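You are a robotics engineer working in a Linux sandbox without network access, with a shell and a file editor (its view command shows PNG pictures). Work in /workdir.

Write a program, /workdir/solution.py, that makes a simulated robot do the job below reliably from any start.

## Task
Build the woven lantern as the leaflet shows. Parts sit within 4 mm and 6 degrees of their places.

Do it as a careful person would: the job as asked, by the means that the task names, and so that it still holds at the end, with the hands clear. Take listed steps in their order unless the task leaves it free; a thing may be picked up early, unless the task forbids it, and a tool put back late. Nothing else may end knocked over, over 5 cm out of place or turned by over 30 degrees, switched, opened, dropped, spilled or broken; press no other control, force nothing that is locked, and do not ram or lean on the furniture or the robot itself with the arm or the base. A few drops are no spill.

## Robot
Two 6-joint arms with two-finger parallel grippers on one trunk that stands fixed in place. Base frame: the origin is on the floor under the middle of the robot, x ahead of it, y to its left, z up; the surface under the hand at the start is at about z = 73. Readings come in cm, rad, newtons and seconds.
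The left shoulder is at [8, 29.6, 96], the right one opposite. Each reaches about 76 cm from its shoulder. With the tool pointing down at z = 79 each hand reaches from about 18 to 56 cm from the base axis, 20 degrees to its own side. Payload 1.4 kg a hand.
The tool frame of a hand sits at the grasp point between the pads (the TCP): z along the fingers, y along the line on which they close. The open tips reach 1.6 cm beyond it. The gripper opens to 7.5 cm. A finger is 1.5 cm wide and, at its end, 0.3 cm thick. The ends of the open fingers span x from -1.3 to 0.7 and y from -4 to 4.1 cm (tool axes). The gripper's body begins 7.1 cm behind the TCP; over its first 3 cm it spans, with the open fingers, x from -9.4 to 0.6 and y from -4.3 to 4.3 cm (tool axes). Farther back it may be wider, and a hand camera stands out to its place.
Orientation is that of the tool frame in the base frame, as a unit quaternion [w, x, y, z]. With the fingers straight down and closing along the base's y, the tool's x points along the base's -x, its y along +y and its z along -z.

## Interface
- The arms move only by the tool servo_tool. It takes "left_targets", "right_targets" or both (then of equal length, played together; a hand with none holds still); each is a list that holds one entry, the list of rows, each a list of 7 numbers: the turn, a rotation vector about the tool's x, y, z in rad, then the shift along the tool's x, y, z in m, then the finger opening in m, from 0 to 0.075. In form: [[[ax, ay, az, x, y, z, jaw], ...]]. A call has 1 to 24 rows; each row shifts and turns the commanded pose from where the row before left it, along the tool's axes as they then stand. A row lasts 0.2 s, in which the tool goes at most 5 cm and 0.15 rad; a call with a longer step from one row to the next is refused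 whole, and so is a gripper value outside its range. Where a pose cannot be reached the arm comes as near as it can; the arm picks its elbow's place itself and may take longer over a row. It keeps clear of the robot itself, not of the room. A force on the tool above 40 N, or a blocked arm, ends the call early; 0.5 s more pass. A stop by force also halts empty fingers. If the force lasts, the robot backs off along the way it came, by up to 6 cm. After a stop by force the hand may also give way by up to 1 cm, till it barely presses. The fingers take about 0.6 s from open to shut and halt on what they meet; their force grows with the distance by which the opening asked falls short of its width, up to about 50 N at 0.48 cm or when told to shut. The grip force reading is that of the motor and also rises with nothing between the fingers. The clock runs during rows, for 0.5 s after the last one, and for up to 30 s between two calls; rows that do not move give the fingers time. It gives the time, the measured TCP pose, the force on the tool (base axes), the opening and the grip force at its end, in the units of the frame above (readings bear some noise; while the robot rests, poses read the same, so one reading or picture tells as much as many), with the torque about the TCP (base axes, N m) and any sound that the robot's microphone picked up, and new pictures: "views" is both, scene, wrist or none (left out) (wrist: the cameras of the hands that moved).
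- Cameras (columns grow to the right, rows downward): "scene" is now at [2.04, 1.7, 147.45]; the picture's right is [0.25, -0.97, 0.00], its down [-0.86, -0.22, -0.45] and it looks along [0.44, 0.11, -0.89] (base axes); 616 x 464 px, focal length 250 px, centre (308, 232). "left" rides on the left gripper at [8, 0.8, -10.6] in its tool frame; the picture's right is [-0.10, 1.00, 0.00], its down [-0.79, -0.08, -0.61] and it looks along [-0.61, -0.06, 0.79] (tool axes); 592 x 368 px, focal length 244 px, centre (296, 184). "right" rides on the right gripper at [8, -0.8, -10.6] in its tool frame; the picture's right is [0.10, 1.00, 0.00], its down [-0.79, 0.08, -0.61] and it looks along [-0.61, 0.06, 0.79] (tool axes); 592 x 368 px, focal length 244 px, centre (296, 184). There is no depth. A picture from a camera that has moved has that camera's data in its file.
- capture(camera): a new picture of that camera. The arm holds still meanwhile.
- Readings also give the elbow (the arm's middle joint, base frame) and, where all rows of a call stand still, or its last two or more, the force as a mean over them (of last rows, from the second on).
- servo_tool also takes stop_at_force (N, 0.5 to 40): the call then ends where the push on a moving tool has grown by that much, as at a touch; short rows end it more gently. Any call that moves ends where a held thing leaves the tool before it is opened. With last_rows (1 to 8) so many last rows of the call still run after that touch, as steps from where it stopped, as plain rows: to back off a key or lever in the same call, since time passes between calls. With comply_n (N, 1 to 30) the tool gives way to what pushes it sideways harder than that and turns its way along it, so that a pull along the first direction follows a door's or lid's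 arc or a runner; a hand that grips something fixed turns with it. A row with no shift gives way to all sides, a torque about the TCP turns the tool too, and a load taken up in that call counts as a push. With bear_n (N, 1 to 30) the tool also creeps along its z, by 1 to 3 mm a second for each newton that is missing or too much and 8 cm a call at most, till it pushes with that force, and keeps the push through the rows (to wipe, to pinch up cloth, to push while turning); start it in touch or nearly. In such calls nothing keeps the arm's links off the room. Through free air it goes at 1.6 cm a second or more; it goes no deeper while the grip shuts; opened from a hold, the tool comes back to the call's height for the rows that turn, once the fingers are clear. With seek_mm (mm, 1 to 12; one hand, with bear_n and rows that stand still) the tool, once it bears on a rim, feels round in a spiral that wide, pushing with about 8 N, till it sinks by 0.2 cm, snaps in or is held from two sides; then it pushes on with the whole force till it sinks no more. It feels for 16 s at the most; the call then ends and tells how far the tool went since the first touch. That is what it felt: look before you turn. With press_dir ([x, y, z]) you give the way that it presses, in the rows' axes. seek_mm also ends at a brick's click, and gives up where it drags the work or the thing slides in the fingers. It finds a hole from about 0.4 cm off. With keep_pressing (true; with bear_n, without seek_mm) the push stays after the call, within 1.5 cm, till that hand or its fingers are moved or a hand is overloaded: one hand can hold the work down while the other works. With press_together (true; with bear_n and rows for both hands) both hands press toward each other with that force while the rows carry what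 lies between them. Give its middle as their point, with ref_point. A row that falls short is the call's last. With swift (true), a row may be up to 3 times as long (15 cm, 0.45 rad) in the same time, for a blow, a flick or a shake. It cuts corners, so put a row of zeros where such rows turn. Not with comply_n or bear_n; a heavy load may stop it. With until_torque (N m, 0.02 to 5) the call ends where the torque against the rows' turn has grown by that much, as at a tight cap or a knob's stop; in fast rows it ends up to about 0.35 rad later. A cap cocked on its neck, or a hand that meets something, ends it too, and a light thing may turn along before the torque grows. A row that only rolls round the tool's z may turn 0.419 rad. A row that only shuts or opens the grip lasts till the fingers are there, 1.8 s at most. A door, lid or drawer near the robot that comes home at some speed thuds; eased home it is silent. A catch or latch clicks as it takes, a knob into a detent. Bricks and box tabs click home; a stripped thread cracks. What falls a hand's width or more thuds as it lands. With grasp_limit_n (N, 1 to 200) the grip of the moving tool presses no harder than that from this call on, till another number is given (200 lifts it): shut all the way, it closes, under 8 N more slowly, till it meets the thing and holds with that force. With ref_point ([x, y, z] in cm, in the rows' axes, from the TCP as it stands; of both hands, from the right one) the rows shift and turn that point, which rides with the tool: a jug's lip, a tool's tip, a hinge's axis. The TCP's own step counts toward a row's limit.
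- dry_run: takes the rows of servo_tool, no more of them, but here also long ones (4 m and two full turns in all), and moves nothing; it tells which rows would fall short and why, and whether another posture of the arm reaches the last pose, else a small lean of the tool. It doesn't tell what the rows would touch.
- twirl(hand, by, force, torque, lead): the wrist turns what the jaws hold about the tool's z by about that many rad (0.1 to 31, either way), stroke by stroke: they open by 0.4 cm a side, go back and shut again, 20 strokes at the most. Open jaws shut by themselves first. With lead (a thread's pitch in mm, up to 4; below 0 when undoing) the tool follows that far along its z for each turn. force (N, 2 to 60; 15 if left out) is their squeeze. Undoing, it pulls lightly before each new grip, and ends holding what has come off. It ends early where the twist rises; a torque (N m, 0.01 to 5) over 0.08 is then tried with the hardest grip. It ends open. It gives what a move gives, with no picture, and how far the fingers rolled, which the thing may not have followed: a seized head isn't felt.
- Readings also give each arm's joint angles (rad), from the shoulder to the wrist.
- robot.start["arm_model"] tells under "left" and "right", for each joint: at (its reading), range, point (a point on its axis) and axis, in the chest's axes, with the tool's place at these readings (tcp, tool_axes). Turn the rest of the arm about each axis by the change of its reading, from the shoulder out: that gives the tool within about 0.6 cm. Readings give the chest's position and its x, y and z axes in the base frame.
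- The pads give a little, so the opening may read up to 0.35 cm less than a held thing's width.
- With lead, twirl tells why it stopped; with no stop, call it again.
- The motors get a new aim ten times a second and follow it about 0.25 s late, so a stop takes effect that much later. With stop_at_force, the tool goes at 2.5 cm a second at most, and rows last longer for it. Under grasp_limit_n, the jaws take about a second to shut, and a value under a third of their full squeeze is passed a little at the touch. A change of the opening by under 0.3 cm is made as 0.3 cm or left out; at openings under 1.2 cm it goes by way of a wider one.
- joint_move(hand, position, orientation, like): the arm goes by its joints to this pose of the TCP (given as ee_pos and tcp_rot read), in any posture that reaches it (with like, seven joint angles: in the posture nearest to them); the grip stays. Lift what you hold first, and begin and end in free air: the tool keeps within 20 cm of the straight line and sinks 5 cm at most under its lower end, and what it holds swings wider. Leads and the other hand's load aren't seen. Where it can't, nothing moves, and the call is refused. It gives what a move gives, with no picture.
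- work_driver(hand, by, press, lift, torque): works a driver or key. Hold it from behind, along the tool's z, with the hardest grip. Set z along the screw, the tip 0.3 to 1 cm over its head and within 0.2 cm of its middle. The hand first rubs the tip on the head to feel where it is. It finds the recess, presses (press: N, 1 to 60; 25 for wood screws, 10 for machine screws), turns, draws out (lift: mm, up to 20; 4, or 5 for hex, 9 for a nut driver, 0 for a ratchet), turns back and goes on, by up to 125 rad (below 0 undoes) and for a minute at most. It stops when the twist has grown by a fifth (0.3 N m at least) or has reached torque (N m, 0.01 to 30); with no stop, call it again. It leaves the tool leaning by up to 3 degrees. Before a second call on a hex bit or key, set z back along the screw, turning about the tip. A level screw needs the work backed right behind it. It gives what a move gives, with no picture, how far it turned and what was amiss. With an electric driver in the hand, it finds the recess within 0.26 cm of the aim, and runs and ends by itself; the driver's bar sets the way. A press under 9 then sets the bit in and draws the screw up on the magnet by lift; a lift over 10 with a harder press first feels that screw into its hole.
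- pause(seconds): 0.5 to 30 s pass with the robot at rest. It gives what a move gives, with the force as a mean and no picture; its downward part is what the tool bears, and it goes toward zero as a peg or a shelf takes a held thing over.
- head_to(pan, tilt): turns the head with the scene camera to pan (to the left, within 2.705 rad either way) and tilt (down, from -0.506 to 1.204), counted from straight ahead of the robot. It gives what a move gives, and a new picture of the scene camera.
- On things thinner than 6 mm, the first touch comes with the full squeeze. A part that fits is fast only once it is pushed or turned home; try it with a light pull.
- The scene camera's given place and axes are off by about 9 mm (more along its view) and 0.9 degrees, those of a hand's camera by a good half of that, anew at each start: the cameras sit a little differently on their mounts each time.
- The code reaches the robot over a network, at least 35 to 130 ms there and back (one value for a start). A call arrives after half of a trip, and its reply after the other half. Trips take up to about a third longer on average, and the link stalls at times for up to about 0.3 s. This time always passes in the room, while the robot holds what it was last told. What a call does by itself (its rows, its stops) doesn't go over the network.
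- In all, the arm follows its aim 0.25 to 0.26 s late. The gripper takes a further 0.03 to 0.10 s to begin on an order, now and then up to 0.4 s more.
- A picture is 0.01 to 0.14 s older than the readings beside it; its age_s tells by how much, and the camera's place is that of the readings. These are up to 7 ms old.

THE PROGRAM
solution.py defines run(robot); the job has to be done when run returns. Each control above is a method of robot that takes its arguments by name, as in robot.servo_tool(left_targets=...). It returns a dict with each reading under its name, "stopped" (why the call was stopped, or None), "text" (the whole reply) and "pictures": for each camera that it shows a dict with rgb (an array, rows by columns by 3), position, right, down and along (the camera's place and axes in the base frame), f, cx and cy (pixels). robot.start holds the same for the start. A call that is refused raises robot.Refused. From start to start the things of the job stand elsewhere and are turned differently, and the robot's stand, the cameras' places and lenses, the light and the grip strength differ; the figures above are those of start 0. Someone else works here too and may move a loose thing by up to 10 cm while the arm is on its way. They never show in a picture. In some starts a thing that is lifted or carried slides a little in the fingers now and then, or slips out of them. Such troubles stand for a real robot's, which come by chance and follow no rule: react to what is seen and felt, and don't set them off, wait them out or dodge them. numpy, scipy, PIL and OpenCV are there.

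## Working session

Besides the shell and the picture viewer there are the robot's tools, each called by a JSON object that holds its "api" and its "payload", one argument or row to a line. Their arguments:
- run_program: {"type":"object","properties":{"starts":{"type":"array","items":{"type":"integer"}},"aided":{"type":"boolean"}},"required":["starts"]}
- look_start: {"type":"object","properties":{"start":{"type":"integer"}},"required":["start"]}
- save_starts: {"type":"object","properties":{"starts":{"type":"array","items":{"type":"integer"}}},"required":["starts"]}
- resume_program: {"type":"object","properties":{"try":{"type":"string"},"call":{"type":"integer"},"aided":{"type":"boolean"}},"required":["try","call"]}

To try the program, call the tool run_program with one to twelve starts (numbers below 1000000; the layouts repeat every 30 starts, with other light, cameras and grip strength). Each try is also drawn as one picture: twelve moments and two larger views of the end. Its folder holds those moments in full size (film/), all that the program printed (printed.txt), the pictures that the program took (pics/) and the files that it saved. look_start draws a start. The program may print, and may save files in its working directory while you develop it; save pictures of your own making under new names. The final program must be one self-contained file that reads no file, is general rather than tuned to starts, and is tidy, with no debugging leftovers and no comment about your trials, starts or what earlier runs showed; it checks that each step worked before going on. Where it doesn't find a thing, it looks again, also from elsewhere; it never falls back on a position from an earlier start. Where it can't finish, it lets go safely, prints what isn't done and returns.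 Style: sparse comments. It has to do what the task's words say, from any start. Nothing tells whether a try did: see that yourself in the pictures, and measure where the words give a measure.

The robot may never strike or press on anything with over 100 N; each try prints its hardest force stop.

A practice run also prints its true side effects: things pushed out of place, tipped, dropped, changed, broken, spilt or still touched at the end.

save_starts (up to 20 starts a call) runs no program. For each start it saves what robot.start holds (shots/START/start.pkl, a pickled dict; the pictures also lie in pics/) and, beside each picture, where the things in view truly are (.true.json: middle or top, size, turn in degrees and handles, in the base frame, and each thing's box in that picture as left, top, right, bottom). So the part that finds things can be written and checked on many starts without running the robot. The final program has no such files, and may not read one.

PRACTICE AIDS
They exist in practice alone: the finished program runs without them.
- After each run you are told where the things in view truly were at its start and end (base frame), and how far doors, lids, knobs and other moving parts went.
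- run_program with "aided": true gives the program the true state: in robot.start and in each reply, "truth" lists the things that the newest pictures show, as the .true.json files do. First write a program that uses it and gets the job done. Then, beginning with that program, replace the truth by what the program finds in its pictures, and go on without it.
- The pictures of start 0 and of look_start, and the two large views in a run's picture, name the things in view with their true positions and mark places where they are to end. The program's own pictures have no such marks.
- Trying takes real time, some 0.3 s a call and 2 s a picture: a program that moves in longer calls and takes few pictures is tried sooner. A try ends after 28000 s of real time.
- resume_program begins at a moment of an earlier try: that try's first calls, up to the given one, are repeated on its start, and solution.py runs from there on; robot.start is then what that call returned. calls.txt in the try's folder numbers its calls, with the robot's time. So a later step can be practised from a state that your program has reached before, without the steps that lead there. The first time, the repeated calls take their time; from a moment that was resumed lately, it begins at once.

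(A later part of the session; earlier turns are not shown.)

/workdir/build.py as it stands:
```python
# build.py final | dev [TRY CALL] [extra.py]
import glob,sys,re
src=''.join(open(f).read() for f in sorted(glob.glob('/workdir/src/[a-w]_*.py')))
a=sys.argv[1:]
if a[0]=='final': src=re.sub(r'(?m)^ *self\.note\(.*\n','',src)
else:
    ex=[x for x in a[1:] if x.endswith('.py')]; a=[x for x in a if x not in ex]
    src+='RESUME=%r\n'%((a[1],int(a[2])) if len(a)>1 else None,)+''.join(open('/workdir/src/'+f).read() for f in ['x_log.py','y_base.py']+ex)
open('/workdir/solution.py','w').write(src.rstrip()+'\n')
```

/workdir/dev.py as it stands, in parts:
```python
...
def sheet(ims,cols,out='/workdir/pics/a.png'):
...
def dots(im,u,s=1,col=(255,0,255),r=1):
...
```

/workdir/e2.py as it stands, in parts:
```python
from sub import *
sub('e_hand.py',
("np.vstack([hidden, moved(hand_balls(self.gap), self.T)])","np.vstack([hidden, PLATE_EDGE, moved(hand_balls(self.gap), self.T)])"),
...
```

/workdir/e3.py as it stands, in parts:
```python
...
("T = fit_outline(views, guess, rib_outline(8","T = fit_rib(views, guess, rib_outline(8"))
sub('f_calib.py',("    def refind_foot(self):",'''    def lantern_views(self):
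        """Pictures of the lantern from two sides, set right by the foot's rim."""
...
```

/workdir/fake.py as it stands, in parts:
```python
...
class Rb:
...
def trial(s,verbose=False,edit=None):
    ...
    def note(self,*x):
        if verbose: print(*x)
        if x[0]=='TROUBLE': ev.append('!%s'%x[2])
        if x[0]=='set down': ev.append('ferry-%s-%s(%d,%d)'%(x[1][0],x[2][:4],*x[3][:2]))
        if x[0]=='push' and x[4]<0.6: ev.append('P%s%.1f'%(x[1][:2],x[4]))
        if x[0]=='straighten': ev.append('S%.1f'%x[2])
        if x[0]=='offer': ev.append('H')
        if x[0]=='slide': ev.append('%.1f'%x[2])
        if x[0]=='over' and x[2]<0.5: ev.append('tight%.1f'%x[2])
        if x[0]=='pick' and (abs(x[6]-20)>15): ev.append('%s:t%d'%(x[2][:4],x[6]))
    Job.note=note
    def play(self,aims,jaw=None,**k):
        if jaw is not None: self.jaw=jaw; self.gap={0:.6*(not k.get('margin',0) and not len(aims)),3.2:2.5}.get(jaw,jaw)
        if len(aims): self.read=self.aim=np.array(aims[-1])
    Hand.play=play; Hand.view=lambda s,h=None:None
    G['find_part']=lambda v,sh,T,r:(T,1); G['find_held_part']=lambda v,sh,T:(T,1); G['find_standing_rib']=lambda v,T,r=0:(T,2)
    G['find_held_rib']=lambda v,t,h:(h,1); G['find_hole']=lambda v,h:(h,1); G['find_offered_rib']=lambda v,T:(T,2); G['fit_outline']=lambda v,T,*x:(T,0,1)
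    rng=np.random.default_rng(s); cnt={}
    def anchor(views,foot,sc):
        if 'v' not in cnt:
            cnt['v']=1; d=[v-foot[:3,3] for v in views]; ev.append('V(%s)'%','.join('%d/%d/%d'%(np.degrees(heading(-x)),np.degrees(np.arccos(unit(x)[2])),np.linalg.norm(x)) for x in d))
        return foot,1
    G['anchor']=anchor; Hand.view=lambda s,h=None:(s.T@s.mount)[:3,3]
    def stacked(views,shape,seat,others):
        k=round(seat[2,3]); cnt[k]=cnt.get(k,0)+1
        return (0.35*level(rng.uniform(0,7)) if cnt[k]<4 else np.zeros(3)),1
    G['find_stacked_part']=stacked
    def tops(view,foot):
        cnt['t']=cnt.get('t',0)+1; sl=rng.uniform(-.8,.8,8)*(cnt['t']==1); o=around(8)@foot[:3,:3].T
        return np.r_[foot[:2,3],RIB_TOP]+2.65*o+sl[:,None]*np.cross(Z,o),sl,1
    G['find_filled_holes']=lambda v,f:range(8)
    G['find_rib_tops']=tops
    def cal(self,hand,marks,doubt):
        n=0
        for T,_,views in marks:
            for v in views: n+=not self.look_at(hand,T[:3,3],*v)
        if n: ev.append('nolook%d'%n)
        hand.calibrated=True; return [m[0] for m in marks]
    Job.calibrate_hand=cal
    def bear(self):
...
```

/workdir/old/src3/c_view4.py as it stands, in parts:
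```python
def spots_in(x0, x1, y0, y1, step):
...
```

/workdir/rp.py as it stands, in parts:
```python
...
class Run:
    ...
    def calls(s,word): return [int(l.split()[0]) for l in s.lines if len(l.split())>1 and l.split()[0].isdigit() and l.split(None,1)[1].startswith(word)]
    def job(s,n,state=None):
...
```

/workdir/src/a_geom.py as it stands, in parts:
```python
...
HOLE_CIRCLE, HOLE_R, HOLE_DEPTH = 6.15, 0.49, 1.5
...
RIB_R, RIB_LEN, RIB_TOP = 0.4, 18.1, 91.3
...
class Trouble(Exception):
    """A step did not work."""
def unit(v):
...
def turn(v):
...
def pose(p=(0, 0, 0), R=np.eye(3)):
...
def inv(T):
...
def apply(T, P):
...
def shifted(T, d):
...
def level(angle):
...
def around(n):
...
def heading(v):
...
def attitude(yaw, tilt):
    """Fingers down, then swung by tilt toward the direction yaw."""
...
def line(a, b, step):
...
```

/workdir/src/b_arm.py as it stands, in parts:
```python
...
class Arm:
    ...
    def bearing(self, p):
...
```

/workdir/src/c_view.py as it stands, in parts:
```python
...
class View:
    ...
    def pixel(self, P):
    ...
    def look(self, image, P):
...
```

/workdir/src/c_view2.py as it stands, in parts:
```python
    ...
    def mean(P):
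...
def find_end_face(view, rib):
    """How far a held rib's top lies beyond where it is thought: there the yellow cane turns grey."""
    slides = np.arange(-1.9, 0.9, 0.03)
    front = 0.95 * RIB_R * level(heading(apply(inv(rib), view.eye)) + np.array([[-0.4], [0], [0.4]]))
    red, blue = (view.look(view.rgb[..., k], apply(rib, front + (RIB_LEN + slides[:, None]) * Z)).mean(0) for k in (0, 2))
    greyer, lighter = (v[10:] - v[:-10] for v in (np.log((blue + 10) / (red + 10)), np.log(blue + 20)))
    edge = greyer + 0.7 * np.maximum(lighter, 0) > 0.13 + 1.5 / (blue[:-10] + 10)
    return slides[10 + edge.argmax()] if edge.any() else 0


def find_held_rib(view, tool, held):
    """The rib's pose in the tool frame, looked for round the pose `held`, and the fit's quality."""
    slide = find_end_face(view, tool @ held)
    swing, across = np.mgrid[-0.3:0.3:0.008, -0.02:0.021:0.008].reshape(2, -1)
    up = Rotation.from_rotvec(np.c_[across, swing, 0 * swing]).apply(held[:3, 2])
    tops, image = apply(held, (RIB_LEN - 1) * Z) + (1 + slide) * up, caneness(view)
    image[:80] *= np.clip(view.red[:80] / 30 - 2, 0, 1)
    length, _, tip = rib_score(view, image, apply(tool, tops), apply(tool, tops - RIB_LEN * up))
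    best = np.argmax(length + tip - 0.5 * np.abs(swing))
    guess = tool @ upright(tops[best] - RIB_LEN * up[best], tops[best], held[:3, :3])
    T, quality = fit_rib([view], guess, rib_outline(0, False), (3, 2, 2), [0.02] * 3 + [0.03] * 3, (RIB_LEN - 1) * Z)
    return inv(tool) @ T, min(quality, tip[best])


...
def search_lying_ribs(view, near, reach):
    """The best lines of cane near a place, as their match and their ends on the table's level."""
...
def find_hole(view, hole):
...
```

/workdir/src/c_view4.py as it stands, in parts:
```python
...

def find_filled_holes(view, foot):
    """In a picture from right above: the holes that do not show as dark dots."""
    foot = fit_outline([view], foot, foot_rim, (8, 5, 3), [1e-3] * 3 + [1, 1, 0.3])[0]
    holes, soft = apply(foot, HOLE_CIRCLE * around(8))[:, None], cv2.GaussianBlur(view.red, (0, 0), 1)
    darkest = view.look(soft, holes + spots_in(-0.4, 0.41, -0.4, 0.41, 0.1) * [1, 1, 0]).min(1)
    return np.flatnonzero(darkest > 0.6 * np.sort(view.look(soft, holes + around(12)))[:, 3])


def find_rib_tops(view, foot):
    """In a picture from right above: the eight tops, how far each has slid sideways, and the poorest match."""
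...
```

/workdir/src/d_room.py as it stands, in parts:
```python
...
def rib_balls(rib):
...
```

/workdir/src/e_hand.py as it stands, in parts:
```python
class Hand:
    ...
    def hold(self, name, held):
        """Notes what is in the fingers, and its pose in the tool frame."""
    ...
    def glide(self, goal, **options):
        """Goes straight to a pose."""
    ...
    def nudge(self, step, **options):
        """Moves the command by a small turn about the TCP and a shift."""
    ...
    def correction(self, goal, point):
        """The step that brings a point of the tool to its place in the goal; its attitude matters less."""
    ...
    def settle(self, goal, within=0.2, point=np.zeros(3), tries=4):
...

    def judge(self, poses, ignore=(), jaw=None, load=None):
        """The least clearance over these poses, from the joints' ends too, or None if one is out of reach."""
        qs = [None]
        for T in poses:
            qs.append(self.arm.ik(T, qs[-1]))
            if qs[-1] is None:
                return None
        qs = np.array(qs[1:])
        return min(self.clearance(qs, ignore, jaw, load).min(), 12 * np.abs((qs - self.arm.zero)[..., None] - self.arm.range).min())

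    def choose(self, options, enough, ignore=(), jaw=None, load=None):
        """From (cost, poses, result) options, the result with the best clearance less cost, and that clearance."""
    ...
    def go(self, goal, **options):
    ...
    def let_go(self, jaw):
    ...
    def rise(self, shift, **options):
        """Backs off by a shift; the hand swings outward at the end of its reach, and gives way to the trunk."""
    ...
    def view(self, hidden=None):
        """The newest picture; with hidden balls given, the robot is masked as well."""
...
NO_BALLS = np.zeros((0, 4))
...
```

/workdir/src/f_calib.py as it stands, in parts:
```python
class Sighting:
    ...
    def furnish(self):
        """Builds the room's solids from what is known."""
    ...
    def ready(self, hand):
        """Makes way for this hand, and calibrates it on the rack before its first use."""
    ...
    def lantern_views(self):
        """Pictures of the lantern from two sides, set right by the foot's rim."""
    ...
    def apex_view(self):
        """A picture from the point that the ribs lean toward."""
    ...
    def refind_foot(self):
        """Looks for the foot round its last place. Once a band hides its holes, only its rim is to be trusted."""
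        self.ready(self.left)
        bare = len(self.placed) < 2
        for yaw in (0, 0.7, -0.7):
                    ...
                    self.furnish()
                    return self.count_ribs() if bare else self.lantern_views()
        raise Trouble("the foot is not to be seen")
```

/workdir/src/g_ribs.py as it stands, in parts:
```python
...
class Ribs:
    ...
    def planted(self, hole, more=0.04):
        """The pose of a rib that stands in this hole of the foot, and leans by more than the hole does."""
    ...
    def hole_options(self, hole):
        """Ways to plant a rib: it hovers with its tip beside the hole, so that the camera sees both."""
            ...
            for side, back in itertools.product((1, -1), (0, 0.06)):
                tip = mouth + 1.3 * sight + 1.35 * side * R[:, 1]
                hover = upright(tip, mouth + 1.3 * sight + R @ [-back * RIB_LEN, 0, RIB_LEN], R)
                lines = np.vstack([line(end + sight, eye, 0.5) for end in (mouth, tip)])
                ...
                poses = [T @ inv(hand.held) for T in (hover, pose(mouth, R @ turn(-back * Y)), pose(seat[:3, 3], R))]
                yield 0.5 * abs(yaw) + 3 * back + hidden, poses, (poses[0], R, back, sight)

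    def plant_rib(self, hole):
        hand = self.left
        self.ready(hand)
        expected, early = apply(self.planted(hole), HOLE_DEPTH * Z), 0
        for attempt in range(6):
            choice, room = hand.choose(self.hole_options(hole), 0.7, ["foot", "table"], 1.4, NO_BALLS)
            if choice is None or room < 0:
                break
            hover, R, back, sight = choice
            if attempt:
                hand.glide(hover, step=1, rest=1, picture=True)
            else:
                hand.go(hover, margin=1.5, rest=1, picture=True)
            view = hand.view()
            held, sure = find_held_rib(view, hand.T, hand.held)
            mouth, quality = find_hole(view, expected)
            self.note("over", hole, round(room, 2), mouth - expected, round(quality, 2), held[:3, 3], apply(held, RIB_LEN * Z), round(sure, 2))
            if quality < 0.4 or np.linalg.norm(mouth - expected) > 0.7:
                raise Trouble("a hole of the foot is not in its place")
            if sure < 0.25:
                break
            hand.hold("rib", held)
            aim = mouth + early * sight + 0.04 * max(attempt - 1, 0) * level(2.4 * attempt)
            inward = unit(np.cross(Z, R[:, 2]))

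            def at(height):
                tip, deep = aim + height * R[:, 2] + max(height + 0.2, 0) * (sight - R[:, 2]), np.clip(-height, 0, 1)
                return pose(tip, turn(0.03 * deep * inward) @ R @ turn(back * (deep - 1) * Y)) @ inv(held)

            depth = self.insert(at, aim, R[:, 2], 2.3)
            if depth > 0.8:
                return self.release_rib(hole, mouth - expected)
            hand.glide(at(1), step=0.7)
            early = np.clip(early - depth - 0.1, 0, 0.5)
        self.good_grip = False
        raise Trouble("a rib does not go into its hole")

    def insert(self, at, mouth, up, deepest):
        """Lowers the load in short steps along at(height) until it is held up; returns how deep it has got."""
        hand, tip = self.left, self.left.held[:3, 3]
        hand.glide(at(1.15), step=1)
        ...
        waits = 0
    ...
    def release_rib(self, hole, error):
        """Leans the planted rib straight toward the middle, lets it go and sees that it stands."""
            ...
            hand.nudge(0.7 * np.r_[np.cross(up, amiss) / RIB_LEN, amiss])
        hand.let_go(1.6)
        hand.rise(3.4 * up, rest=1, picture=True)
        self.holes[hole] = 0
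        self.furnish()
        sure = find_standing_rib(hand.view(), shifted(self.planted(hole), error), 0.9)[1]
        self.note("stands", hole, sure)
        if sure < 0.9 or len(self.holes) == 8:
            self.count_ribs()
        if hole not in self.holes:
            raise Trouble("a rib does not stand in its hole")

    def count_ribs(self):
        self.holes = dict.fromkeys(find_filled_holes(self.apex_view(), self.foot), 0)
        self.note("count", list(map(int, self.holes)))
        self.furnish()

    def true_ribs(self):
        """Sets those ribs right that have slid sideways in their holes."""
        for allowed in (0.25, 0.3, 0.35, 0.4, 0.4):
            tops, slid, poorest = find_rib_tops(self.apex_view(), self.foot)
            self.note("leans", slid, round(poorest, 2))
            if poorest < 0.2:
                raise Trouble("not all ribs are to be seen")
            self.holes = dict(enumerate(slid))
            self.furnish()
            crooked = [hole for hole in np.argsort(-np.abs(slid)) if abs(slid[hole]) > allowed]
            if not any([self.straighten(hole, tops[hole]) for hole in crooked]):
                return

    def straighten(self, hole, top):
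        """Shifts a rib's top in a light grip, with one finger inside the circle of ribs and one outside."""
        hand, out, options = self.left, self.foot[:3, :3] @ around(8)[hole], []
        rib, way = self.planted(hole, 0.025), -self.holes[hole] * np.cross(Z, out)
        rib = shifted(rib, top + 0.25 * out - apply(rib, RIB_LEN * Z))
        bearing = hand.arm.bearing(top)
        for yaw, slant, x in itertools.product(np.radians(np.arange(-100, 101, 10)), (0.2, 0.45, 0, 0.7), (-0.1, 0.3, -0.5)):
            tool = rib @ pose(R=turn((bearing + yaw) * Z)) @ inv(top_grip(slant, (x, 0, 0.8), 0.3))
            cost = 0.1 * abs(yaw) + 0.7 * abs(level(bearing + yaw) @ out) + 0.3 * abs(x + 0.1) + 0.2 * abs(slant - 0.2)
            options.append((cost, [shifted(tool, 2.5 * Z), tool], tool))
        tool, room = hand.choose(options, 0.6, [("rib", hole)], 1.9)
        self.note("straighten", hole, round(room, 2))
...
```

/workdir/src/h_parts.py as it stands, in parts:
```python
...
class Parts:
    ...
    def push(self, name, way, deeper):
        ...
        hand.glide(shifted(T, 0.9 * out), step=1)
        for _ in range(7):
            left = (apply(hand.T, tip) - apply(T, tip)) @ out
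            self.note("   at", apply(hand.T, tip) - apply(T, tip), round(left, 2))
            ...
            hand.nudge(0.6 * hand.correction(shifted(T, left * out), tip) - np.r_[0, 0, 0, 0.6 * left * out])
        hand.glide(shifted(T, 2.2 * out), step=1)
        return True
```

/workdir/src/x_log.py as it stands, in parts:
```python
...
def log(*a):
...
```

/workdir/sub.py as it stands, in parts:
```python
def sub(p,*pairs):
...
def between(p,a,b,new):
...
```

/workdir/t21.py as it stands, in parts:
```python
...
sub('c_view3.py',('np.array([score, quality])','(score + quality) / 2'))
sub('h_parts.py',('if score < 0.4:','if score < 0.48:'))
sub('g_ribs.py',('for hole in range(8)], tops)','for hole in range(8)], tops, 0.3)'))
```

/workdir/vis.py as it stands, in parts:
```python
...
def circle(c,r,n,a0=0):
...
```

View /workdir/pics/a.png

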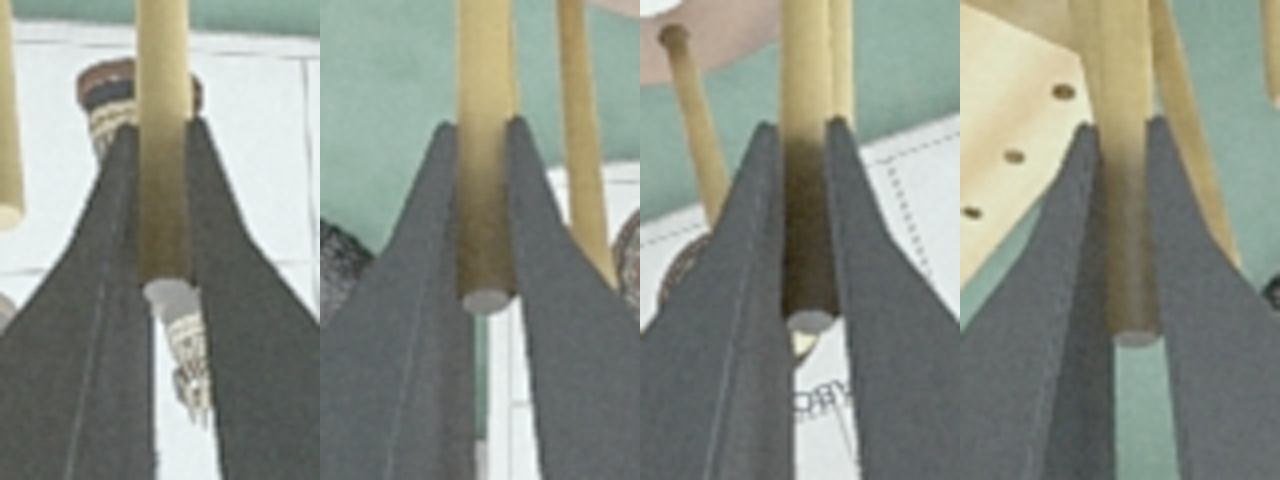

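```bash
cd /workdir && cat sub.py && python3 - <<'EOF'
from sub import *
sub('src/c_view2.py',
('''    slides = np.arange(-1.9, 0.9, 0.03)''','''    slides = np.arange(-1.9, 1.9, 0.03)'''),
('''if edge.any() else 0''','''if edge.any() else np.nan'''),
('''    """The rib's pose in the tool frame, looked for round the pose `held`, and the fit's quality."""
    slide = find_end_face(view, tool @ held)
''','''    """The rib's pose in the tool frame, the fit's quality, and whether its top is about where `held` has it."""
    slide = find_end_face(view, tool @ held)
'''),
('(1 + slide) * up','(1 + np.nan_to_num(slide)) * up'),
('return inv(tool) @ T, min(quality, tip[best])','return inv(tool) @ T, min(quality, tip[best]), abs(slide) < 0.75'))
s=open('src/c_view4.py').read()
s=s[:s.index('def find_filled_holes')]+'''def find_rib_tops(view, foot, expected):
    """In a picture from right above: the tops of the ribs that stand in the foot, by their holes."""
    image, outs = np.log(view.rgb[..., 1] + 30), around(8) @ foot[:3, :3].T
    spots = spots_in(-4, 4, -4, 4, 0.04) * [1, 1, 0]
    spots = spots[np.abs(np.linalg.norm(spots, axis=1) - 2.8) < 1]
    middle = np.r_[foot[:2, 3], RIB_TOP]
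    inside, outside = (np.sort(view.look(image, middle + spots[:, None] + r * around(24))) for r in (0.3, 0.5))
    score, tops = np.nan_to_num(inside[:, :12].mean(1) - outside[:, :16].mean(1)), np.zeros((0, 3))
    while score.max() > LEAST:
        SC.append(score.max())
        tops = np.vstack([tops, spots[score.argmax()]])
        score[np.linalg.norm(spots - tops[-1], axis=1) < 0.7] = 0
    match = outs @ unit(tops).T + 0.1 * np.isin(range(8), list(expected))[:, None]
    return {int(hole): middle + tops[k] for hole, k in zip(*linear_sum_assignment(match, maximize=True))}


'''
open('src/c_view4.py','w').write(s)
EOF
cat > t38.py <<'EOF'
from rp import *
import os,dev
dev.LEAST=0.15
for name in sorted(os.listdir('runs')):
    if not os.path.exists('runs/%s/states.pkl'%name) or name<'026': continue
    R=Run(name); cs=R.calls('count')[:2]+R.calls('leans')[:2]
    for n in cs:
        J=R.job(n); dev.SC=[]; t=find_rib_tops(J.left.view(),J.foot,J.holes); print(name,n,np.array(dev.SC)[:11])
EOF
python3 t38.py
```

```text
def sub(p,*pairs):
    p='/workdir/src/'+p; s=open(p).read()
    for a,b in pairs:
        assert s.count(a)==1,(p,s.count(a),a[:70]); s=s.replace(a,b)
    open(p,'w').write(s)
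def between(p,a,b,new):
    p='/workdir/src/'+p; s=open(p).read(); i=s.index(a); j=s.index(b,i+1) if b else len(s)
    open(p,'w').write(s[:i]+new+s[j:])Traceback (most recent call last):
  File "<stdin>", line 2, in <module>
  File "/workdir/sub.py", line 2, in sub
    p='/workdir/src/'+p; s=open(p).read()
                           ~~~~^^^
FileNotFoundError: [Errno 2] No such file or directory: '/workdir/src/src/c_view2.py'
Traceback (most recent call last):
  File "/workdir/t38.py", line 8, in <module>
    J=R.job(n); dev.SC=[]; t=find_rib_tops(J.left.view(),J.foot,J.holes); print(name,n,np.array(dev.SC)[:11])
                             ~~~~~~~~~~~~~^^^^^^^^^^^^^^^^^^^^^^^^^^^^^^
TypeError: find_rib_tops() takes 2 positional arguments but 3 were given
```

```bash
cd /workdir && python3 - <<'EOF'
from sub import *
sub('c_view2.py',
('''    slides = np.arange(-1.9, 0.9, 0.03)''','''    slides = np.arange(-1.9, 1.9, 0.03)'''),
('''if edge.any() else 0''','''if edge.any() else np.nan'''),
('''    """The rib's pose in the tool frame, looked for round the pose `held`, and the fit's quality."""
''','''    """The rib's pose in the tool frame, the fit's quality, and whether its top is about where `held` has it."""
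'''),
('(1 + slide) * up','(1 + np.nan_to_num(slide)) * up'),
('return inv(tool) @ T, min(quality, tip[best])','return inv(tool) @ T, min(quality, tip[best]), abs(slide) < 0.75'))
s=open('src/c_view4.py').read()
s=s[:s.index('def find_filled_holes')]+'''def find_rib_tops(view, foot, expected):
    """In a picture from right above: the tops of the ribs that stand in the foot, by their holes."""
    image, outs = np.log(view.rgb[..., 1] + 30), around(8) @ foot[:3, :3].T
    spots = spots_in(-4, 4, -4, 4, 0.04) * [1, 1, 0]
    spots = spots[np.abs(np.linalg.norm(spots, axis=1) - 2.8) < 1]
    middle = np.r_[foot[:2, 3], RIB_TOP]
    inside, outside = (np.sort(view.look(image, middle + spots[:, None] + r * around(24))) for r in (0.3, 0.5))
    score, tops = np.nan_to_num(inside[:, :12].mean(1) - outside[:, :16].mean(1)), np.zeros((0, 3))
    while score.max() > LEAST:
        SC.append(score.max())
        tops = np.vstack([tops, spots[score.argmax()]])
        score[np.linalg.norm(spots - tops[-1], axis=1) < 0.7] = 0
    match = outs @ unit(tops).T + 0.1 * np.isin(range(8), list(expected))[:, None]
    return {int(hole): middle + tops[k] for hole, k in zip(*linear_sum_assignment(match, maximize=True))}


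'''
open('src/c_view4.py','w').write(s)
EOF
python3 t38.py
```

```text
026_start39 329 [0.28 0.28 0.25 0.22 0.2  0.19 0.16 0.16 0.15]
026_start39 369 [0.31 0.27 0.26 0.21 0.2  0.2  0.17 0.16 0.16 0.16 0.15]
026_start48 328 [0.27 0.27 0.25 0.24 0.24 0.23 0.22 0.22 0.22 0.21 0.2 ]
027_start44 288 [0.72 0.71 0.64 0.57 0.56 0.52 0.47 0.39]
027_start44 428 [1.69 1.68 1.62 1.58 1.56 1.53 1.51 1.5  0.47 0.44 0.41]
027_start44 466 [1.77 1.69 1.69 1.67 1.66 1.58 1.5  1.49 0.38 0.36 0.36]
027_start83 390 [0.64 0.6  0.59 0.58 0.55 0.53 0.47 0.39]
027_start83 584 [1.7  1.66 1.54 1.52 1.52 1.47 1.47 1.39 0.44 0.42 0.33]
028_start35 133 [0.55 0.41 0.32 0.3  0.3  0.27 0.27 0.25 0.24 0.24 0.24]
028_start37 119 [0.47 0.36 0.35 0.35 0.34 0.29 0.29 0.28 0.26 0.26 0.25]
029_start50 257 [0.7  0.65 0.61 0.55 0.54 0.46 0.43 0.41]
029_start50 344 [1.35 1.34 1.34 1.34 1.32 1.29 1.24 1.18 0.3  0.3  0.29]
029_start50 379 [1.48 1.38 1.38 1.38 1.32 1.29 1.29 1.28 0.4  0.36 0.33]
029_start59 239 [0.6  0.57 0.47 0.46 0.42 0.4  0.37 0.17]
029_start59 249 [0.58 0.57 0.5  0.46 0.43 0.4  0.35 0.16]
029_start59 378 [1.67 1.51 1.5  1.47 1.24 1.2  1.18 0.32 0.31 0.29 0.28]
029_start59 420 [1.62 1.57 1.57 1.54 1.49 1.47 1.35 0.31 0.27 0.26 0.24]
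```

```bash
cd /workdir && cat > t39.py <<'EOF'
from rp import *
ims=[]
for name,n in (('028_start35',133),('028_start37',119),('027_start44',288),('027_start83',390),('029_start50',257),('029_start59',239),('029_start50',344),('027_start83',584)):
    R=Run(name); J=R.job(n); v=J.left.view(); u=v.pixel(np.r_[J.foot[:2,3],85]).round().astype(int)
    im=np.pad(v.rgb,((80,80),(80,80),(0,0)))[u[1]:u[1]+160,u[0]:u[0]+160]; ims.append(cv2.resize(im,None,fx=2,fy=2,interpolation=cv2.INTER_CUBIC).clip(0,255))
sheet(ims,4)
EOF
python3 t39.py
```

```text
(no output)
```

View /workdir/pics/a.png

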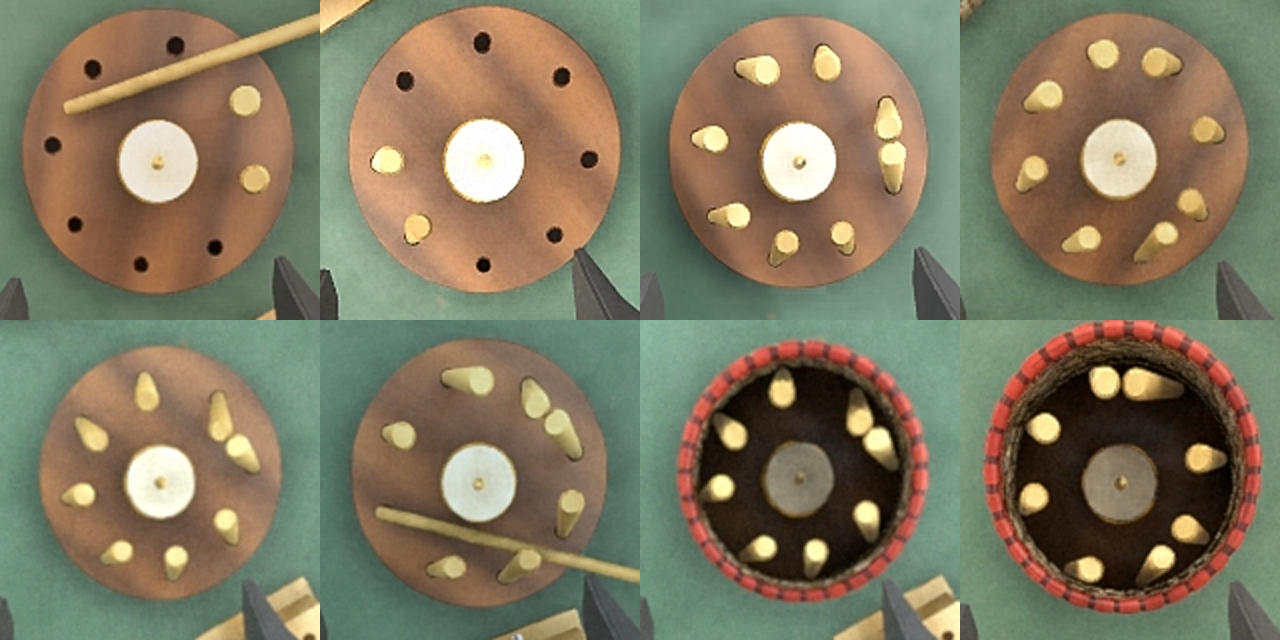

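```bash
cd /workdir && python3 - <<'EOF'
from sub import *
between('c_view4.py','    inside, outside = (np.sort(view.look(image, middle','    match = outs','''    core, inside, outside = (np.sort(view.look(image, middle + spots[:, None] + r * around(24))) for r in (0.1, 0.28, 0.52))
    ground, tops = outside[:, :16].mean(1), np.zeros((0, 3))
    score = np.nan_to_num((inside[:, :8].mean(1) - ground) / (np.abs(core.mean(1) - ground) + 0.15))
    while score.max() > LEAST:
        SC.append(score.max())
        near = np.linalg.norm(spots - spots[score.argmax()], axis=1)
        tops = np.vstack([tops, np.average(spots, 0, (near < 0.3) * np.maximum(score - 0.9 * score.max(), 0))])
        score[near < 0.7] = 0
''')
EOF
python3 t38.py 2>&1 | tail -14
```

```text
027_start44 288 [0.82 0.81 0.79 0.77 0.76 0.73 0.73 0.67 0.44 0.38 0.38]
027_start44 428 [1.02 0.92 0.91 0.9  0.9  0.89 0.88 0.88 0.87 0.86 0.79]
027_start44 466 [0.97 0.92 0.92 0.92 0.91 0.91 0.89 0.89 0.89 0.88 0.8 ]
027_start83 390 [0.79 0.79 0.77 0.75 0.74 0.74 0.73 0.69 0.4  0.32 0.3 ]
027_start83 584 [0.92 0.91 0.89 0.88 0.88 0.88 0.88 0.87 0.76 0.7  0.69]
028_start35 133 [0.79 0.7  0.65 0.64 0.61 0.59 0.58 0.57 0.57 0.56 0.56]
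028_start37 119 [0.7  0.69 0.68 0.67 0.66 0.62 0.61 0.61 0.6  0.6  0.59]
029_start50 257 [0.78 0.76 0.75 0.74 0.73 0.71 0.68 0.66 0.32 0.29 0.27]
029_start50 344 [0.89 0.88 0.88 0.87 0.87 0.86 0.86 0.85 0.7  0.65 0.64]
029_start50 379 [1.02 0.91 0.9  0.9  0.89 0.88 0.88 0.87 0.86 0.84 0.83]
029_start59 239 [0.73 0.73 0.72 0.71 0.69 0.67 0.67 0.36 0.32 0.32 0.29]
029_start59 249 [0.78 0.76 0.74 0.71 0.68 0.68 0.63 0.33 0.32 0.31 0.28]
029_start59 378 [0.9  0.89 0.89 0.86 0.86 0.83 0.83 0.58 0.57 0.56 0.51]
029_start59 420 [0.91 0.9  0.9  0.89 0.88 0.88 0.88 0.87 0.72 0.69 0.64]
```

```bash
cd /workdir && python3 - <<'EOF'
from sub import *
between('c_view4.py','    core, inside, outside =','    match = outs','''    image = np.maximum(image, np.nanpercentile(view.look(image, middle + spots), 30))
    core, inside, outside = (np.sort(view.look(image, middle + spots[:, None] + r * around(24))) for r in (0.1, 0.3, 0.5))
    ground, tops = outside[:, :16].mean(1), np.zeros((0, 3))
    score, round_ = np.nan_to_num(inside[:, :12].mean(1) - ground), (inside[:, :6].mean(1) - ground) / (core.mean(1) - ground + 1e-9)
    while score.max() > LEAST:
        SC.append((score.max(),round_[score.argmax()]))
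        tops = np.vstack([tops, spots[score.argmax()]])
        score[np.linalg.norm(spots - tops[-1], axis=1) < 0.7] = 0
''')
EOF
sed -i 's/np.array(dev.SC)\[:11\]/np.array(dev.SC)[:11,0],np.array(dev.SC)[:11,1]/; s/name<.026./name<"027"/' t38.py; python3 t38.py 2>&1 | tail -14
```

```text
027_start44 288 [0.65 0.63 0.54 0.52 0.51 0.47 0.47 0.39] [0.91 0.88 0.89 0.92 0.87 0.78 0.78 0.64]
027_start44 428 [1.59 1.52 1.5  1.47 1.47 1.4  1.37 1.37 0.43 0.41 0.34] [0.98 0.96 0.98 0.95 0.92 0.93 0.91 0.84 0.69 0.81 0.91]
027_start44 466 [1.6  1.59 1.54 1.53 1.5  1.48 1.47 1.35 0.36 0.33 0.31] [0.97 0.97 0.93 0.94 0.95 0.94 0.95 0.91 0.74 0.69 0.52]
027_start83 390 [0.59 0.57 0.55 0.53 0.51 0.46 0.46 0.37] [0.89 0.89 0.97 0.83 0.73 0.94 0.83 0.82]
027_start83 584 [1.55 1.49 1.47 1.45 1.41 1.36 1.35 1.35 0.35 0.31 0.31] [0.98 0.96 0.92 0.92 0.91 0.91 0.94 0.91 0.81 0.24 1.1 ]
028_start35 133 [0.55 0.4 ] [0.93 0.82]
028_start37 119 [0.43 0.28] [0.71 0.84]
029_start50 257 [0.6  0.59 0.57 0.52 0.5  0.45 0.43 0.4 ] [0.84 0.86 0.84 0.79 0.84 0.7  0.93 0.75]
029_start50 344 [1.34 1.31 1.3  1.29 1.29 1.29 1.19 1.16 0.24 0.23 0.22] [0.91 0.88 0.91 0.93 0.87 0.89 0.9  0.9  0.78 0.61 0.44]
029_start50 379 [1.39 1.36 1.35 1.3  1.3  1.28 1.27 1.24 0.29 0.28 0.25] [0.88 0.88 0.92 0.92 0.92 0.88 0.92 0.93 1.79 1.81 0.21]
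029_start59 239 [0.53 0.47 0.46 0.46 0.42 0.4  0.36] [0.8  0.84 0.85 0.72 0.76 0.73 0.74]
029_start59 249 [0.52 0.5  0.48 0.46 0.42 0.4  0.32] [0.79 0.89 0.87 0.8  0.79 0.76 0.66]
029_start59 378 [1.43 1.42 1.41 1.32 1.17 1.15 1.13 0.27 0.25 0.25 0.22] [0.91 0.95 0.93 0.9  0.85 0.88 0.84 0.61 0.68 0.34 0.48]
029_start59 420 [1.48 1.47 1.43 1.4  1.33 1.31 1.26 0.3  0.25 0.22 0.21] [0.94 0.95 0.9  0.93 0.89 0.91 0.93 0.59 0.38 0.25 0.06]
```

```bash
cd /workdir && python3 - <<'EOF'
from sub import *
between('c_view4.py','    core, inside, outside =','    match = outs','''    inside, outside = (np.sort(view.look(image, middle + spots[:, None] + r * around(24))) for r in (0.3, 0.5))
    score, tops = np.nan_to_num(inside[:, :12].mean(1) - outside[:, :16].mean(1)), np.zeros((0, 3))
    least = max(0.17, 0.4 * score.max())
    while score.max() > least:
        tops = np.vstack([tops, spots[score.argmax()]])
        score[np.linalg.norm(spots - tops[-1], axis=1) < 0.7] = 0
''')
between('g_ribs.py','    def plant_rib(self, hole):','    def insert(self','''    def plant_rib(self, hole):
        hand = self.left
        self.ready(hand)
        expected, early, felt, depth = apply(self.planted(hole), HOLE_DEPTH * Z), 0, False, 0
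        for attempt in range(6):
            choice, room = hand.choose(self.hole_options(hole), 0.7, ["foot", "table"], 1.4, NO_BALLS)
            if choice is None or room < 0:
                break
            hover, R, back, sight, beside = choice
            if attempt:
                hand.glide(hover, step=1, rest=1, picture=True)
            else:
                hand.go(hover, margin=1.5, rest=1, picture=True)
            view = hand.view()
            held, sure, as_thought = find_held_rib(view, hand.T, hand.held)
            mouth, quality = find_hole(view, expected)
            self.note("over", hole, round(room, 2), mouth - expected, round(quality, 2), held[:3, 3], apply(held, RIB_LEN * Z), round(sure, 2), as_thought)
            if quality < 0.4 or np.linalg.norm(mouth - expected) > 0.7:
                raise Trouble("a hole of the foot is not in its place")
            if sure < 0.25:
                break
            hand.hold("rib", held)
            inward = unit(np.cross(Z, R[:, 2]))

            def lower(aim):
                """Lowers the tip along the camera's line of sight, then along the hole."""
                def at(height):
                    tip, deep = aim + height * R[:, 2] + max(height + 0.2, 0) * (sight - R[:, 2]), np.clip(-height, 0, 1)
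                    return pose(tip, turn(0.03 * deep * inward) @ R @ turn(back * (deep - 1) * Y)) @ inv(held)
                return self.insert(at, aim, R[:, 2], 2.3), at(1)

            if not felt and (depth > 0.3 or not as_thought):
                # The rib's reach is in doubt: a touch on the foot beside the hole tells it.
                depth, above = lower(mouth + beside)
                hand.glide(shifted(above, -depth * sight), step=0.7)
                early, felt = -depth, True
                self.note("felt", early)
            depth, above = lower(mouth + early * sight + 0.04 * max(attempt - 1, 0) * level(2.4 * attempt))
            if depth > (0.85 if felt else 1.15):
                return self.release_rib(hole, mouth - expected)
            hand.glide(above, step=0.7)
            early -= np.clip(depth + 0.1, -0.5, 0.3) * (depth < 0.3)
        self.good_grip = False
        raise Trouble("a rib does not go into its hole")

''')
sub('g_ribs.py',
('''                tip = mouth + 1.3 * sight + 1.35 * side * R[:, 1]
''','''                beside = 1.35 * side * R[:, 1]
                tip = mouth + 1.3 * sight + beside
'''),
('(poses[0], R, back, sight)','(poses[0], R, back, sight, beside * [1, 1, 0])'))
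between('g_ribs.py','        hand.let_go(1.6)\n',None,'''        hand.let_go(1.6)
        hand.rise(3.4 * up)
        self.holes[hole] = 0
        self.furnish()
        if hole not in self.count_ribs():
            raise Trouble("a rib does not stand in its hole")

    def count_ribs(self):
        """Sees which holes hold a rib and how far each has slid sideways; returns their tops."""
        tops = find_rib_tops(self.apex_view(), self.foot, self.holes)
        P, outs = np.reshape(list(tops.values()), (-1, 3)) - self.foot[:3, 3], around(8)[list(tops)] @ self.foot[:3, :3].T
        misfit = lambda c: np.r_[np.sum((P - c) * outs, 1) - c[2], 0.3 * (c - 2.7 * Z)]
        middle = least_squares(misfit, 2.7 * Z, loss="soft_l1", f_scale=0.05).x
        self.holes = dict(zip(tops, np.sum((P - middle) * np.cross(Z, outs), 1)))
        self.note("count", list(self.holes), np.array(list(self.holes.values())))
        self.furnish()
        return tops

    def true_ribs(self):
        """Sets those ribs right that have slid sideways in their holes."""
        more, pushed = np.zeros((8, 3)), {}
        for allowed in (0.25, 0.3, 0.35, 0.4, 0.45, 0.45):
            tops = self.count_ribs()
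            if len(tops) < 8:
                raise Trouble("not all ribs stand in the foot")
            for hole, side in pushed.items():
                more[hole, side] += np.clip(side * self.holes[hole], -0.3, 0.3)
            sides = {hole: int(np.sign(slid)) for hole, slid in self.holes.items() if abs(slid) > allowed}
            pushed = {hole: side for hole, side in sides.items() if self.straighten(hole, side, tops, more[hole, side])}
            if not pushed:
                return

    def straighten(self, hole, side, tops, more):
        """Pushes a rib's top to its place with one finger, which slips in beside it from within the circle."""
        hand, beside, options = self.left, (hole + side) % 8, []
        place = tops[hole] - self.holes[hole] * np.cross(Z, self.foot[:3, :3] @ around(8)[hole])
        across = unit(tops[beside] - tops[hole])
        out = side * np.cross(across, Z)
        between = (tops[hole] + tops[beside]) / 2 - 0.12 * across
        end = place + (RIB_R - more) * across - 0.45 * out
        way = between - 1.9 * out + 2.5 * Z, between - 1.9 * out, between - 0.45 * out, end
        for facing, tilt in itertools.product((out, -out), (0.35, 0.15, 0.55, 0, 0.75)):
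            R = attitude(heading(facing), tilt)
            pad = np.array([-0.2, 3.75 * np.sign(R[:, 1] @ across), 0.85])
            poses = [pose(point - R @ pad, R) for point in way]
            options.append((0.5 * abs(tilt - 0.35) - 0.1 * facing @ level(hand.arm.bearing(end)), poses, (poses, pad)))
        choice, room = hand.choose(options, 0.5, [("rib", other) for other in self.holes], 7.5)
        self.note("straighten", hole, side, round(more, 2), round(room, 2))
        if room < 0.1:
            return False
        (above, inside, slipped_in, pushed), pad = choice
        hand.go(above, margin=1.5, jaw=7.5)
        hand.glide(inside, step=1)
        hand.settle(inside, 0.1, pad)
        hand.glide(slipped_in, step=0.4)
        hand.shove(pushed, pad, -across)
        hand.glide(shifted(pushed, 0.45 * across), step=0.5)
        hand.rise(2.5 * Z)
        tops[hole], self.holes[hole] = place, 0
        self.furnish()
        return True


''')
between('h_parts.py','        for _ in range(7):\n            left = (apply','        hand.glide(shifted(T, 2.2 * out), step=1)\n        return True','''        hand.shove(T, tip, -out)
''')
sub('e_hand.py',('''    def judge(self''','''    def shove(self, goal, point, way):
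        """Brings a point of the tool up to its place in the goal, in ever shorter steps along this way."""
        for _ in range(7):
            left = (apply(goal, point) - apply(self.T, point)) @ way
            if left < 0.07:
                break
            self.nudge(0.6 * (self.correction(shifted(goal, -left * way), point) + np.r_[0, 0, 0, left * way]))

    def judge(self'''))
sub('f_calib.py',('return self.count_ribs() if bare else self.lantern_views()','return self.count_ribs() if bare else self.lantern_views()'))
s=open('fake.py').read()
s=s.replace("G['find_held_rib']=lambda v,t,h:(h,1)","G['find_held_rib']=lambda v,t,h:(h,1,True)")
a=s.index("    def tops(view,foot):"); b=s.index("    G['find_rib_tops']=tops")
s=s[:a]+'''    def tops(view,foot,exp):
        cnt['t']=cnt.get('t',0)+1; sl=rng.uniform(-.6,.6,8)*(cnt['t']==9); o=around(8)@foot[:3,:3].T
        P=np.r_[foot[:2,3],RIB_TOP]+2.65*o+sl[:,None]*np.cross(Z,o); return {h:P[h] for h in sorted(exp)}
'''+s[b:]
s=s.replace("ev.append('S%.1f'%x[2])","ev.append('S%.1f'%x[4])")
open('fake.py','w').write(s)
EOF
cat fakeall.sh; bash fakeall.sh 23 18 5 20; cat /tmp/all.txt
```

```text
export OMP_NUM_THREADS=1 OPENBLAS_NUM_THREADS=1
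echo "$@" | tr ' ' '\n' | xargs -P2 -n1 python3 fake.py 2>&1 | sort -n > /tmp/all.txt
5 cand:t-25 ferry-l-cand(33,5) H tight0.5 9.2 V(27/32/37,-64/32/37) 7.4 5.4 3.4 1.6 S2.0 S1.9 S1.8 S1.9 0.2 72s
18 H5 9.2 V(25/32/36,-65/32/36) 7.4 stri:t48 5.0 3.4 1.4 S1.9 S1.8 S1.8 S-inf S2.1 0.2 74s
20 cand:t-24 ferry-l-cand(39,53) H tight0.3 blac:t-37 5.0 V(24/32/37,-66/32/37) 7.0 5.2 3.4 red :t0 1.6 S1.9 S1.9 S1.9 0.2 63s
23 H8 9.4 V(18/32/37,-73/32/37) 7.4 ferry-r-stri(24,-19) 5.4 3.2 1.4 S-inf S1.1 S2.0 0.2 114s
```

```bash
cd /workdir && python3 - <<'EOF'
from sub import *
between('g_ribs.py','        for facing, tilt in itertools.product((out, -out)','        choice, room = hand.choose(options, 0.5','''        for facing, tilt, lean, y in itertools.product((out, -out), (0.35, 0.15, 0.55, 0), (0, 0.2, -0.2), (3.75, -4)):
            R = turn(lean * out) @ attitude(heading(facing), tilt)
            pad = np.array([-0.2, y * np.sign(R[:, 1] @ across), 0.85])
            poses = [pose(point - R @ pad, R) for point in way]
            cost = 0.5 * abs(tilt - 0.35) + abs(lean) + 0.05 * (y < 0) - 0.1 * facing @ level(hand.arm.bearing(end))
            options.append((cost, poses, (poses, pad)))
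''')
s=open('fake.py').read()
s=s.replace("sl=rng.uniform(-.6,.6,8)*","sl=rng.uniform(.3,.6,8)*rng.choice([-1,1],8)*")
open('fake.py','w').write(s)
EOF
bash fakeall.sh 23 18 2 24; cat /tmp/all.txt
```

```text
2 H3 tight0.4 9.2 V(31/32/36,-60/32/36) 7.0 stri:t39 4.8 3.0 red :t0 1.4 S2.0 S2.0 S1.9 S1.9 S1.9 S1.8 S1.8 S1.8 0.2 64s
18 H5 9.2 V(25/32/36,-65/32/36) 7.4 stri:t48 5.0 3.4 1.4 S1.9 S1.1 S1.8 S1.7 S1.8 S1.6 S1.8 S1.9 0.2 73s
23 H8 9.4 V(18/32/37,-73/32/37) 7.4 ferry-r-stri(24,-19) 5.4 3.2 1.4 S2.0 S1.7 S2.0 S1.7 S1.8 S1.2 S1.9 S1.9 0.2 100s
24 H2 tight0.5 H tight0.3 blac:t48 8.0 V(30/32/37,-61/32/37) 7.2 stri:t48 4.8 3.4 red :t0 1.6 S2.0 S1.9 S1.8 S1.8 S1.8 S1.9 S1.9 S1.9 0.2 72s
```

```bash
cd /workdir && grep STEP runs/029_start50/out.txt | tail -3; python3 build.py dev 029_start50 $(grep "STEP true_ribs" runs/029_start50/out.txt | cut -d' ' -f1); grep -n "^RESUME" solution.py
```

```text
328 STEP add_ring red band
343 STEP true_ribs
513 STEP add_ring crown
1823:RESUME=('029_start50', 343)
```

{"api": "resume_program", "payload": {
  "try": "029_start50",
  "call": 343,
  "aided": true
}}

```text
start 50: the program ran to its end; ended at 669 s after 71 calls; force stops 0; side effects: none; picture: runs/030_start50/film.png
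truly, at the start (base frame, cm): drilled lantern foot middle [42.2, 17.7, 74.5], turned 112.0 degrees; battery candle middle [19.9, 21.6, 76.3], turned -171.0 degrees; cane rib middle [40.5, 3.3, 82.5], turned 90.0 degrees; cane rib middle [40.5, -0.9, 82.5], turned 90.0 degrees; cane rib middle [40.5, -5.1, 82.5], turned 90.0 degrees; cane rib middle [40.5, -9.3, 82.5], turned 90.0 degrees; cane rib middle [45.5, 3.3, 82.5], turned 90.0 degrees; cane rib middle [45.5, -0.9, 82.5], turned 90.0 degrees; cane rib middle [45.5, -5.1, 82.5], turned 90.0 degrees; cane rib middle [45.5, -9.3, 82.5], turned 90.0 degrees; black lantern band middle [26.0, 61.5, 74.5], turned -109.0 degrees; wide openwork band middle [42.9, 37.6, 74.5], turned 180.0 degrees; striped lantern band middle [25.5, -26.2, 74.5], turned 47.0 degrees; narrow openwork band middle [49.0, 61.4, 74.5], turned 121.0 degrees; red lantern band middle [27.3, 37.5, 74.5], turned 45.0 degrees; black lantern crown middle [28.5, -0.2, 74.3], turned -1.0 degrees
truly, at the end (base frame, cm): drilled lantern foot middle [42.2, 17.7, 74.5], turned 112.0 degrees; battery candle middle [42.3, 17.7, 78.5], turned 130.0 degrees; cane rib middle [46.5, 19.3, 82.5], turned 123.0 degrees; cane rib middle [40.4, 21.9, 82.5], turned 123.0 degrees; cane rib middle [44.0, 13.5, 82.5], turned 100.0 degrees; cane rib middle [40.6, 13.5, 82.5], turned 78.0 degrees; black lantern band middle [42.3, 17.7, 76.6], turned 169.0 degrees; wide openwork band middle [42.3, 17.5, 79.5], turned 146.0 degrees; striped lantern band middle [42.3, 17.6, 82.4], turned 95.0 degrees; narrow openwork band middle [42.3, 17.7, 85.3], turned 63.0 degrees; red lantern band middle [42.3, 17.6, 88.2], turned 18.0 degrees; black lantern crown middle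 [42.1, 17.7, 91.0], turned 30.0 degrees; cream inner hoop middle [26.8, -54.5, 73.7], turned -90.0 degrees; red-rayed woven tray middle [39.0, -75.0, 76.1], turned -90.0 degrees
The lantern is built.
```

```bash
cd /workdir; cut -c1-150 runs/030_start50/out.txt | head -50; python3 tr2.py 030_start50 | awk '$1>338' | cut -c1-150
```

```text
343 STEP true_ribs
344 count [0, 1, 2, 3, 4, 5, 6, 7] [-0.6   0.13  0.17 -0.12  0.47  0.24  0.41  0.74]
344 straighten 0 -1 0.0 1.82
354 straighten 4 1 0.0 1.97
363 straighten 6 1 0.0 2.05
373 straighten 7 1 0.0 1.9
384 count [0, 1, 2, 3, 4, 5, 6, 7] [-0.23  0.35  0.25 -0.14 -0.01  0.24  0.03 -0.03]
384 straighten 1 1 0.0 1.89
397 count [0, 1, 2, 3, 4, 5, 6, 7] [-0.24  0.15  0.24 -0.17 -0.03  0.26  0.05  0.02]
397 STEP add_ring crown
398 locate left crown [-0.39  0.1   0.2 ] 0.9776119402985075
399 pick left crown [-0.    0.04 -0.09] 0.91 -53.6351717669586 19.999999999999996
403 held crown 2.38 [ 0.   -0.03 -0.   -0.26 -0.16 -0.09] 0.89
404 held crown 2.39 [-0.01 -0.01  0.   -0.03 -0.01  0.05] 0.71
404 slide crown 0.2
406 off [ 0.    0.05 -0.06]
410 anchor [0.09 0.06] 0.67
410    stack black band [0.24 0.27] 0.45
410    stack wide openwork band [ 0.09 -0.17] 0.86
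410    stack striped band [ 0.05 -0.12] 0.94
410    stack narrow openwork band [ 0.03 -0.09] 0.74
410    stack red band [ 0.03 -0.15] 0.69
410    stack crown [-0.12 -0.05] 0.92
340 [42.2 17.7] 2:[-0.36  0.13] []
341 [42.2 17.7] 2:[-0.33  0.23] []
349 [42.2 17.7] 5:[-0.02  0.42] []
350 [42.2 17.7] 5:[-0.11  0.38] 6:[-0.29 -0.22] []
351 [42.2 17.7] 5:[-0.2   0.34] 6:[-0.25 -0.13] []
359 [42.2 17.7] 0:[-0.27  0.1 ] 2:[-0.27  0.1 ] []
360 [42.2 17.7] 7:[-0.22  0.12] []
361 [42.2 17.7] 2:[-0.31  0.  ] []
369 [42.2 17.7] 4:[-0.27  0.1 ] []
371 [42.2 17.7] 5:[-0.24  0.43] []
377 [42.2 17.7] 5:[-0.2   0.34] []
378 [42.2 17.7] 2:[-0.35 -0.09] []
379 [42.2 17.7] 5:[-0.22  0.12] []
381 [42.2 17.7] 5:[-0.18  0.02] []
394 [42.2 17.7] 7:[-0.18  0.02] []
404 [42.2 17.7] 3:[-0.35  0.17] ['404 held crown 2.39 [-0.01 -0.01  0.   -']
```

```bash
cd /workdir
cat > t40.py <<'EOF'
from rp import *
ims=[]
for name in ('029_start50','027_start83','026_start48','025_start31'):
    R=Run(name); k0=sorted(R.S)[1]; o=[]
    for n in R.calls('sight'):
        J=R.job(n,max(k0,max(k for k in R.S if k<=n))); side=[l for l in R.lines if l.startswith('%d sight'%n)][0].split()[2]; h=getattr(J,side)
        if not h.calibrated: h=getattr(R.job(n,min(k for k in R.S if k>n)),side)
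        hidden=np.vstack([rib_balls(T)+[0,0,0,.2] for T in [*map(J.racked,J.slots),*map(J.planted,J.holes)]])
        v=h.view(hidden); near=apply(h.T,[-2,0,18]); sc,e=search_lying_ribs(v,near,20)[0]; o.append(round(float(sc),2))
        im=np.nan_to_num(v.rgb).copy(); dots(im,v.pixel(line(*e,1.5)),1,r=2); ims.append((sc,cv2.resize(im,None,fx=.66,fy=.66)))
    print(name,o)
ims.sort(key=lambda x:-x[0]); sheet([i for _,i in ims[:9]],3)
EOF
python3 t40.py
```

```text
029_start50 [0.38, 0.3, 0.32, 0.33, 0.54, 0.26]
027_start83 [0.29, 0.33, 0.32, 0.26, 0.38, 0.25, 0.58, 0.4, 0.22, 0.23]
026_start48 [0.3, 0.35, 0.3, 0.48, 0.28, 0.23, 0.51, 0.52, 0.45, 0.26]
025_start31 [0.22, 0.27, 0.24, 0.27, 0.29, 0.18, 0.46, 0.41, 0.39, 0.26]
```

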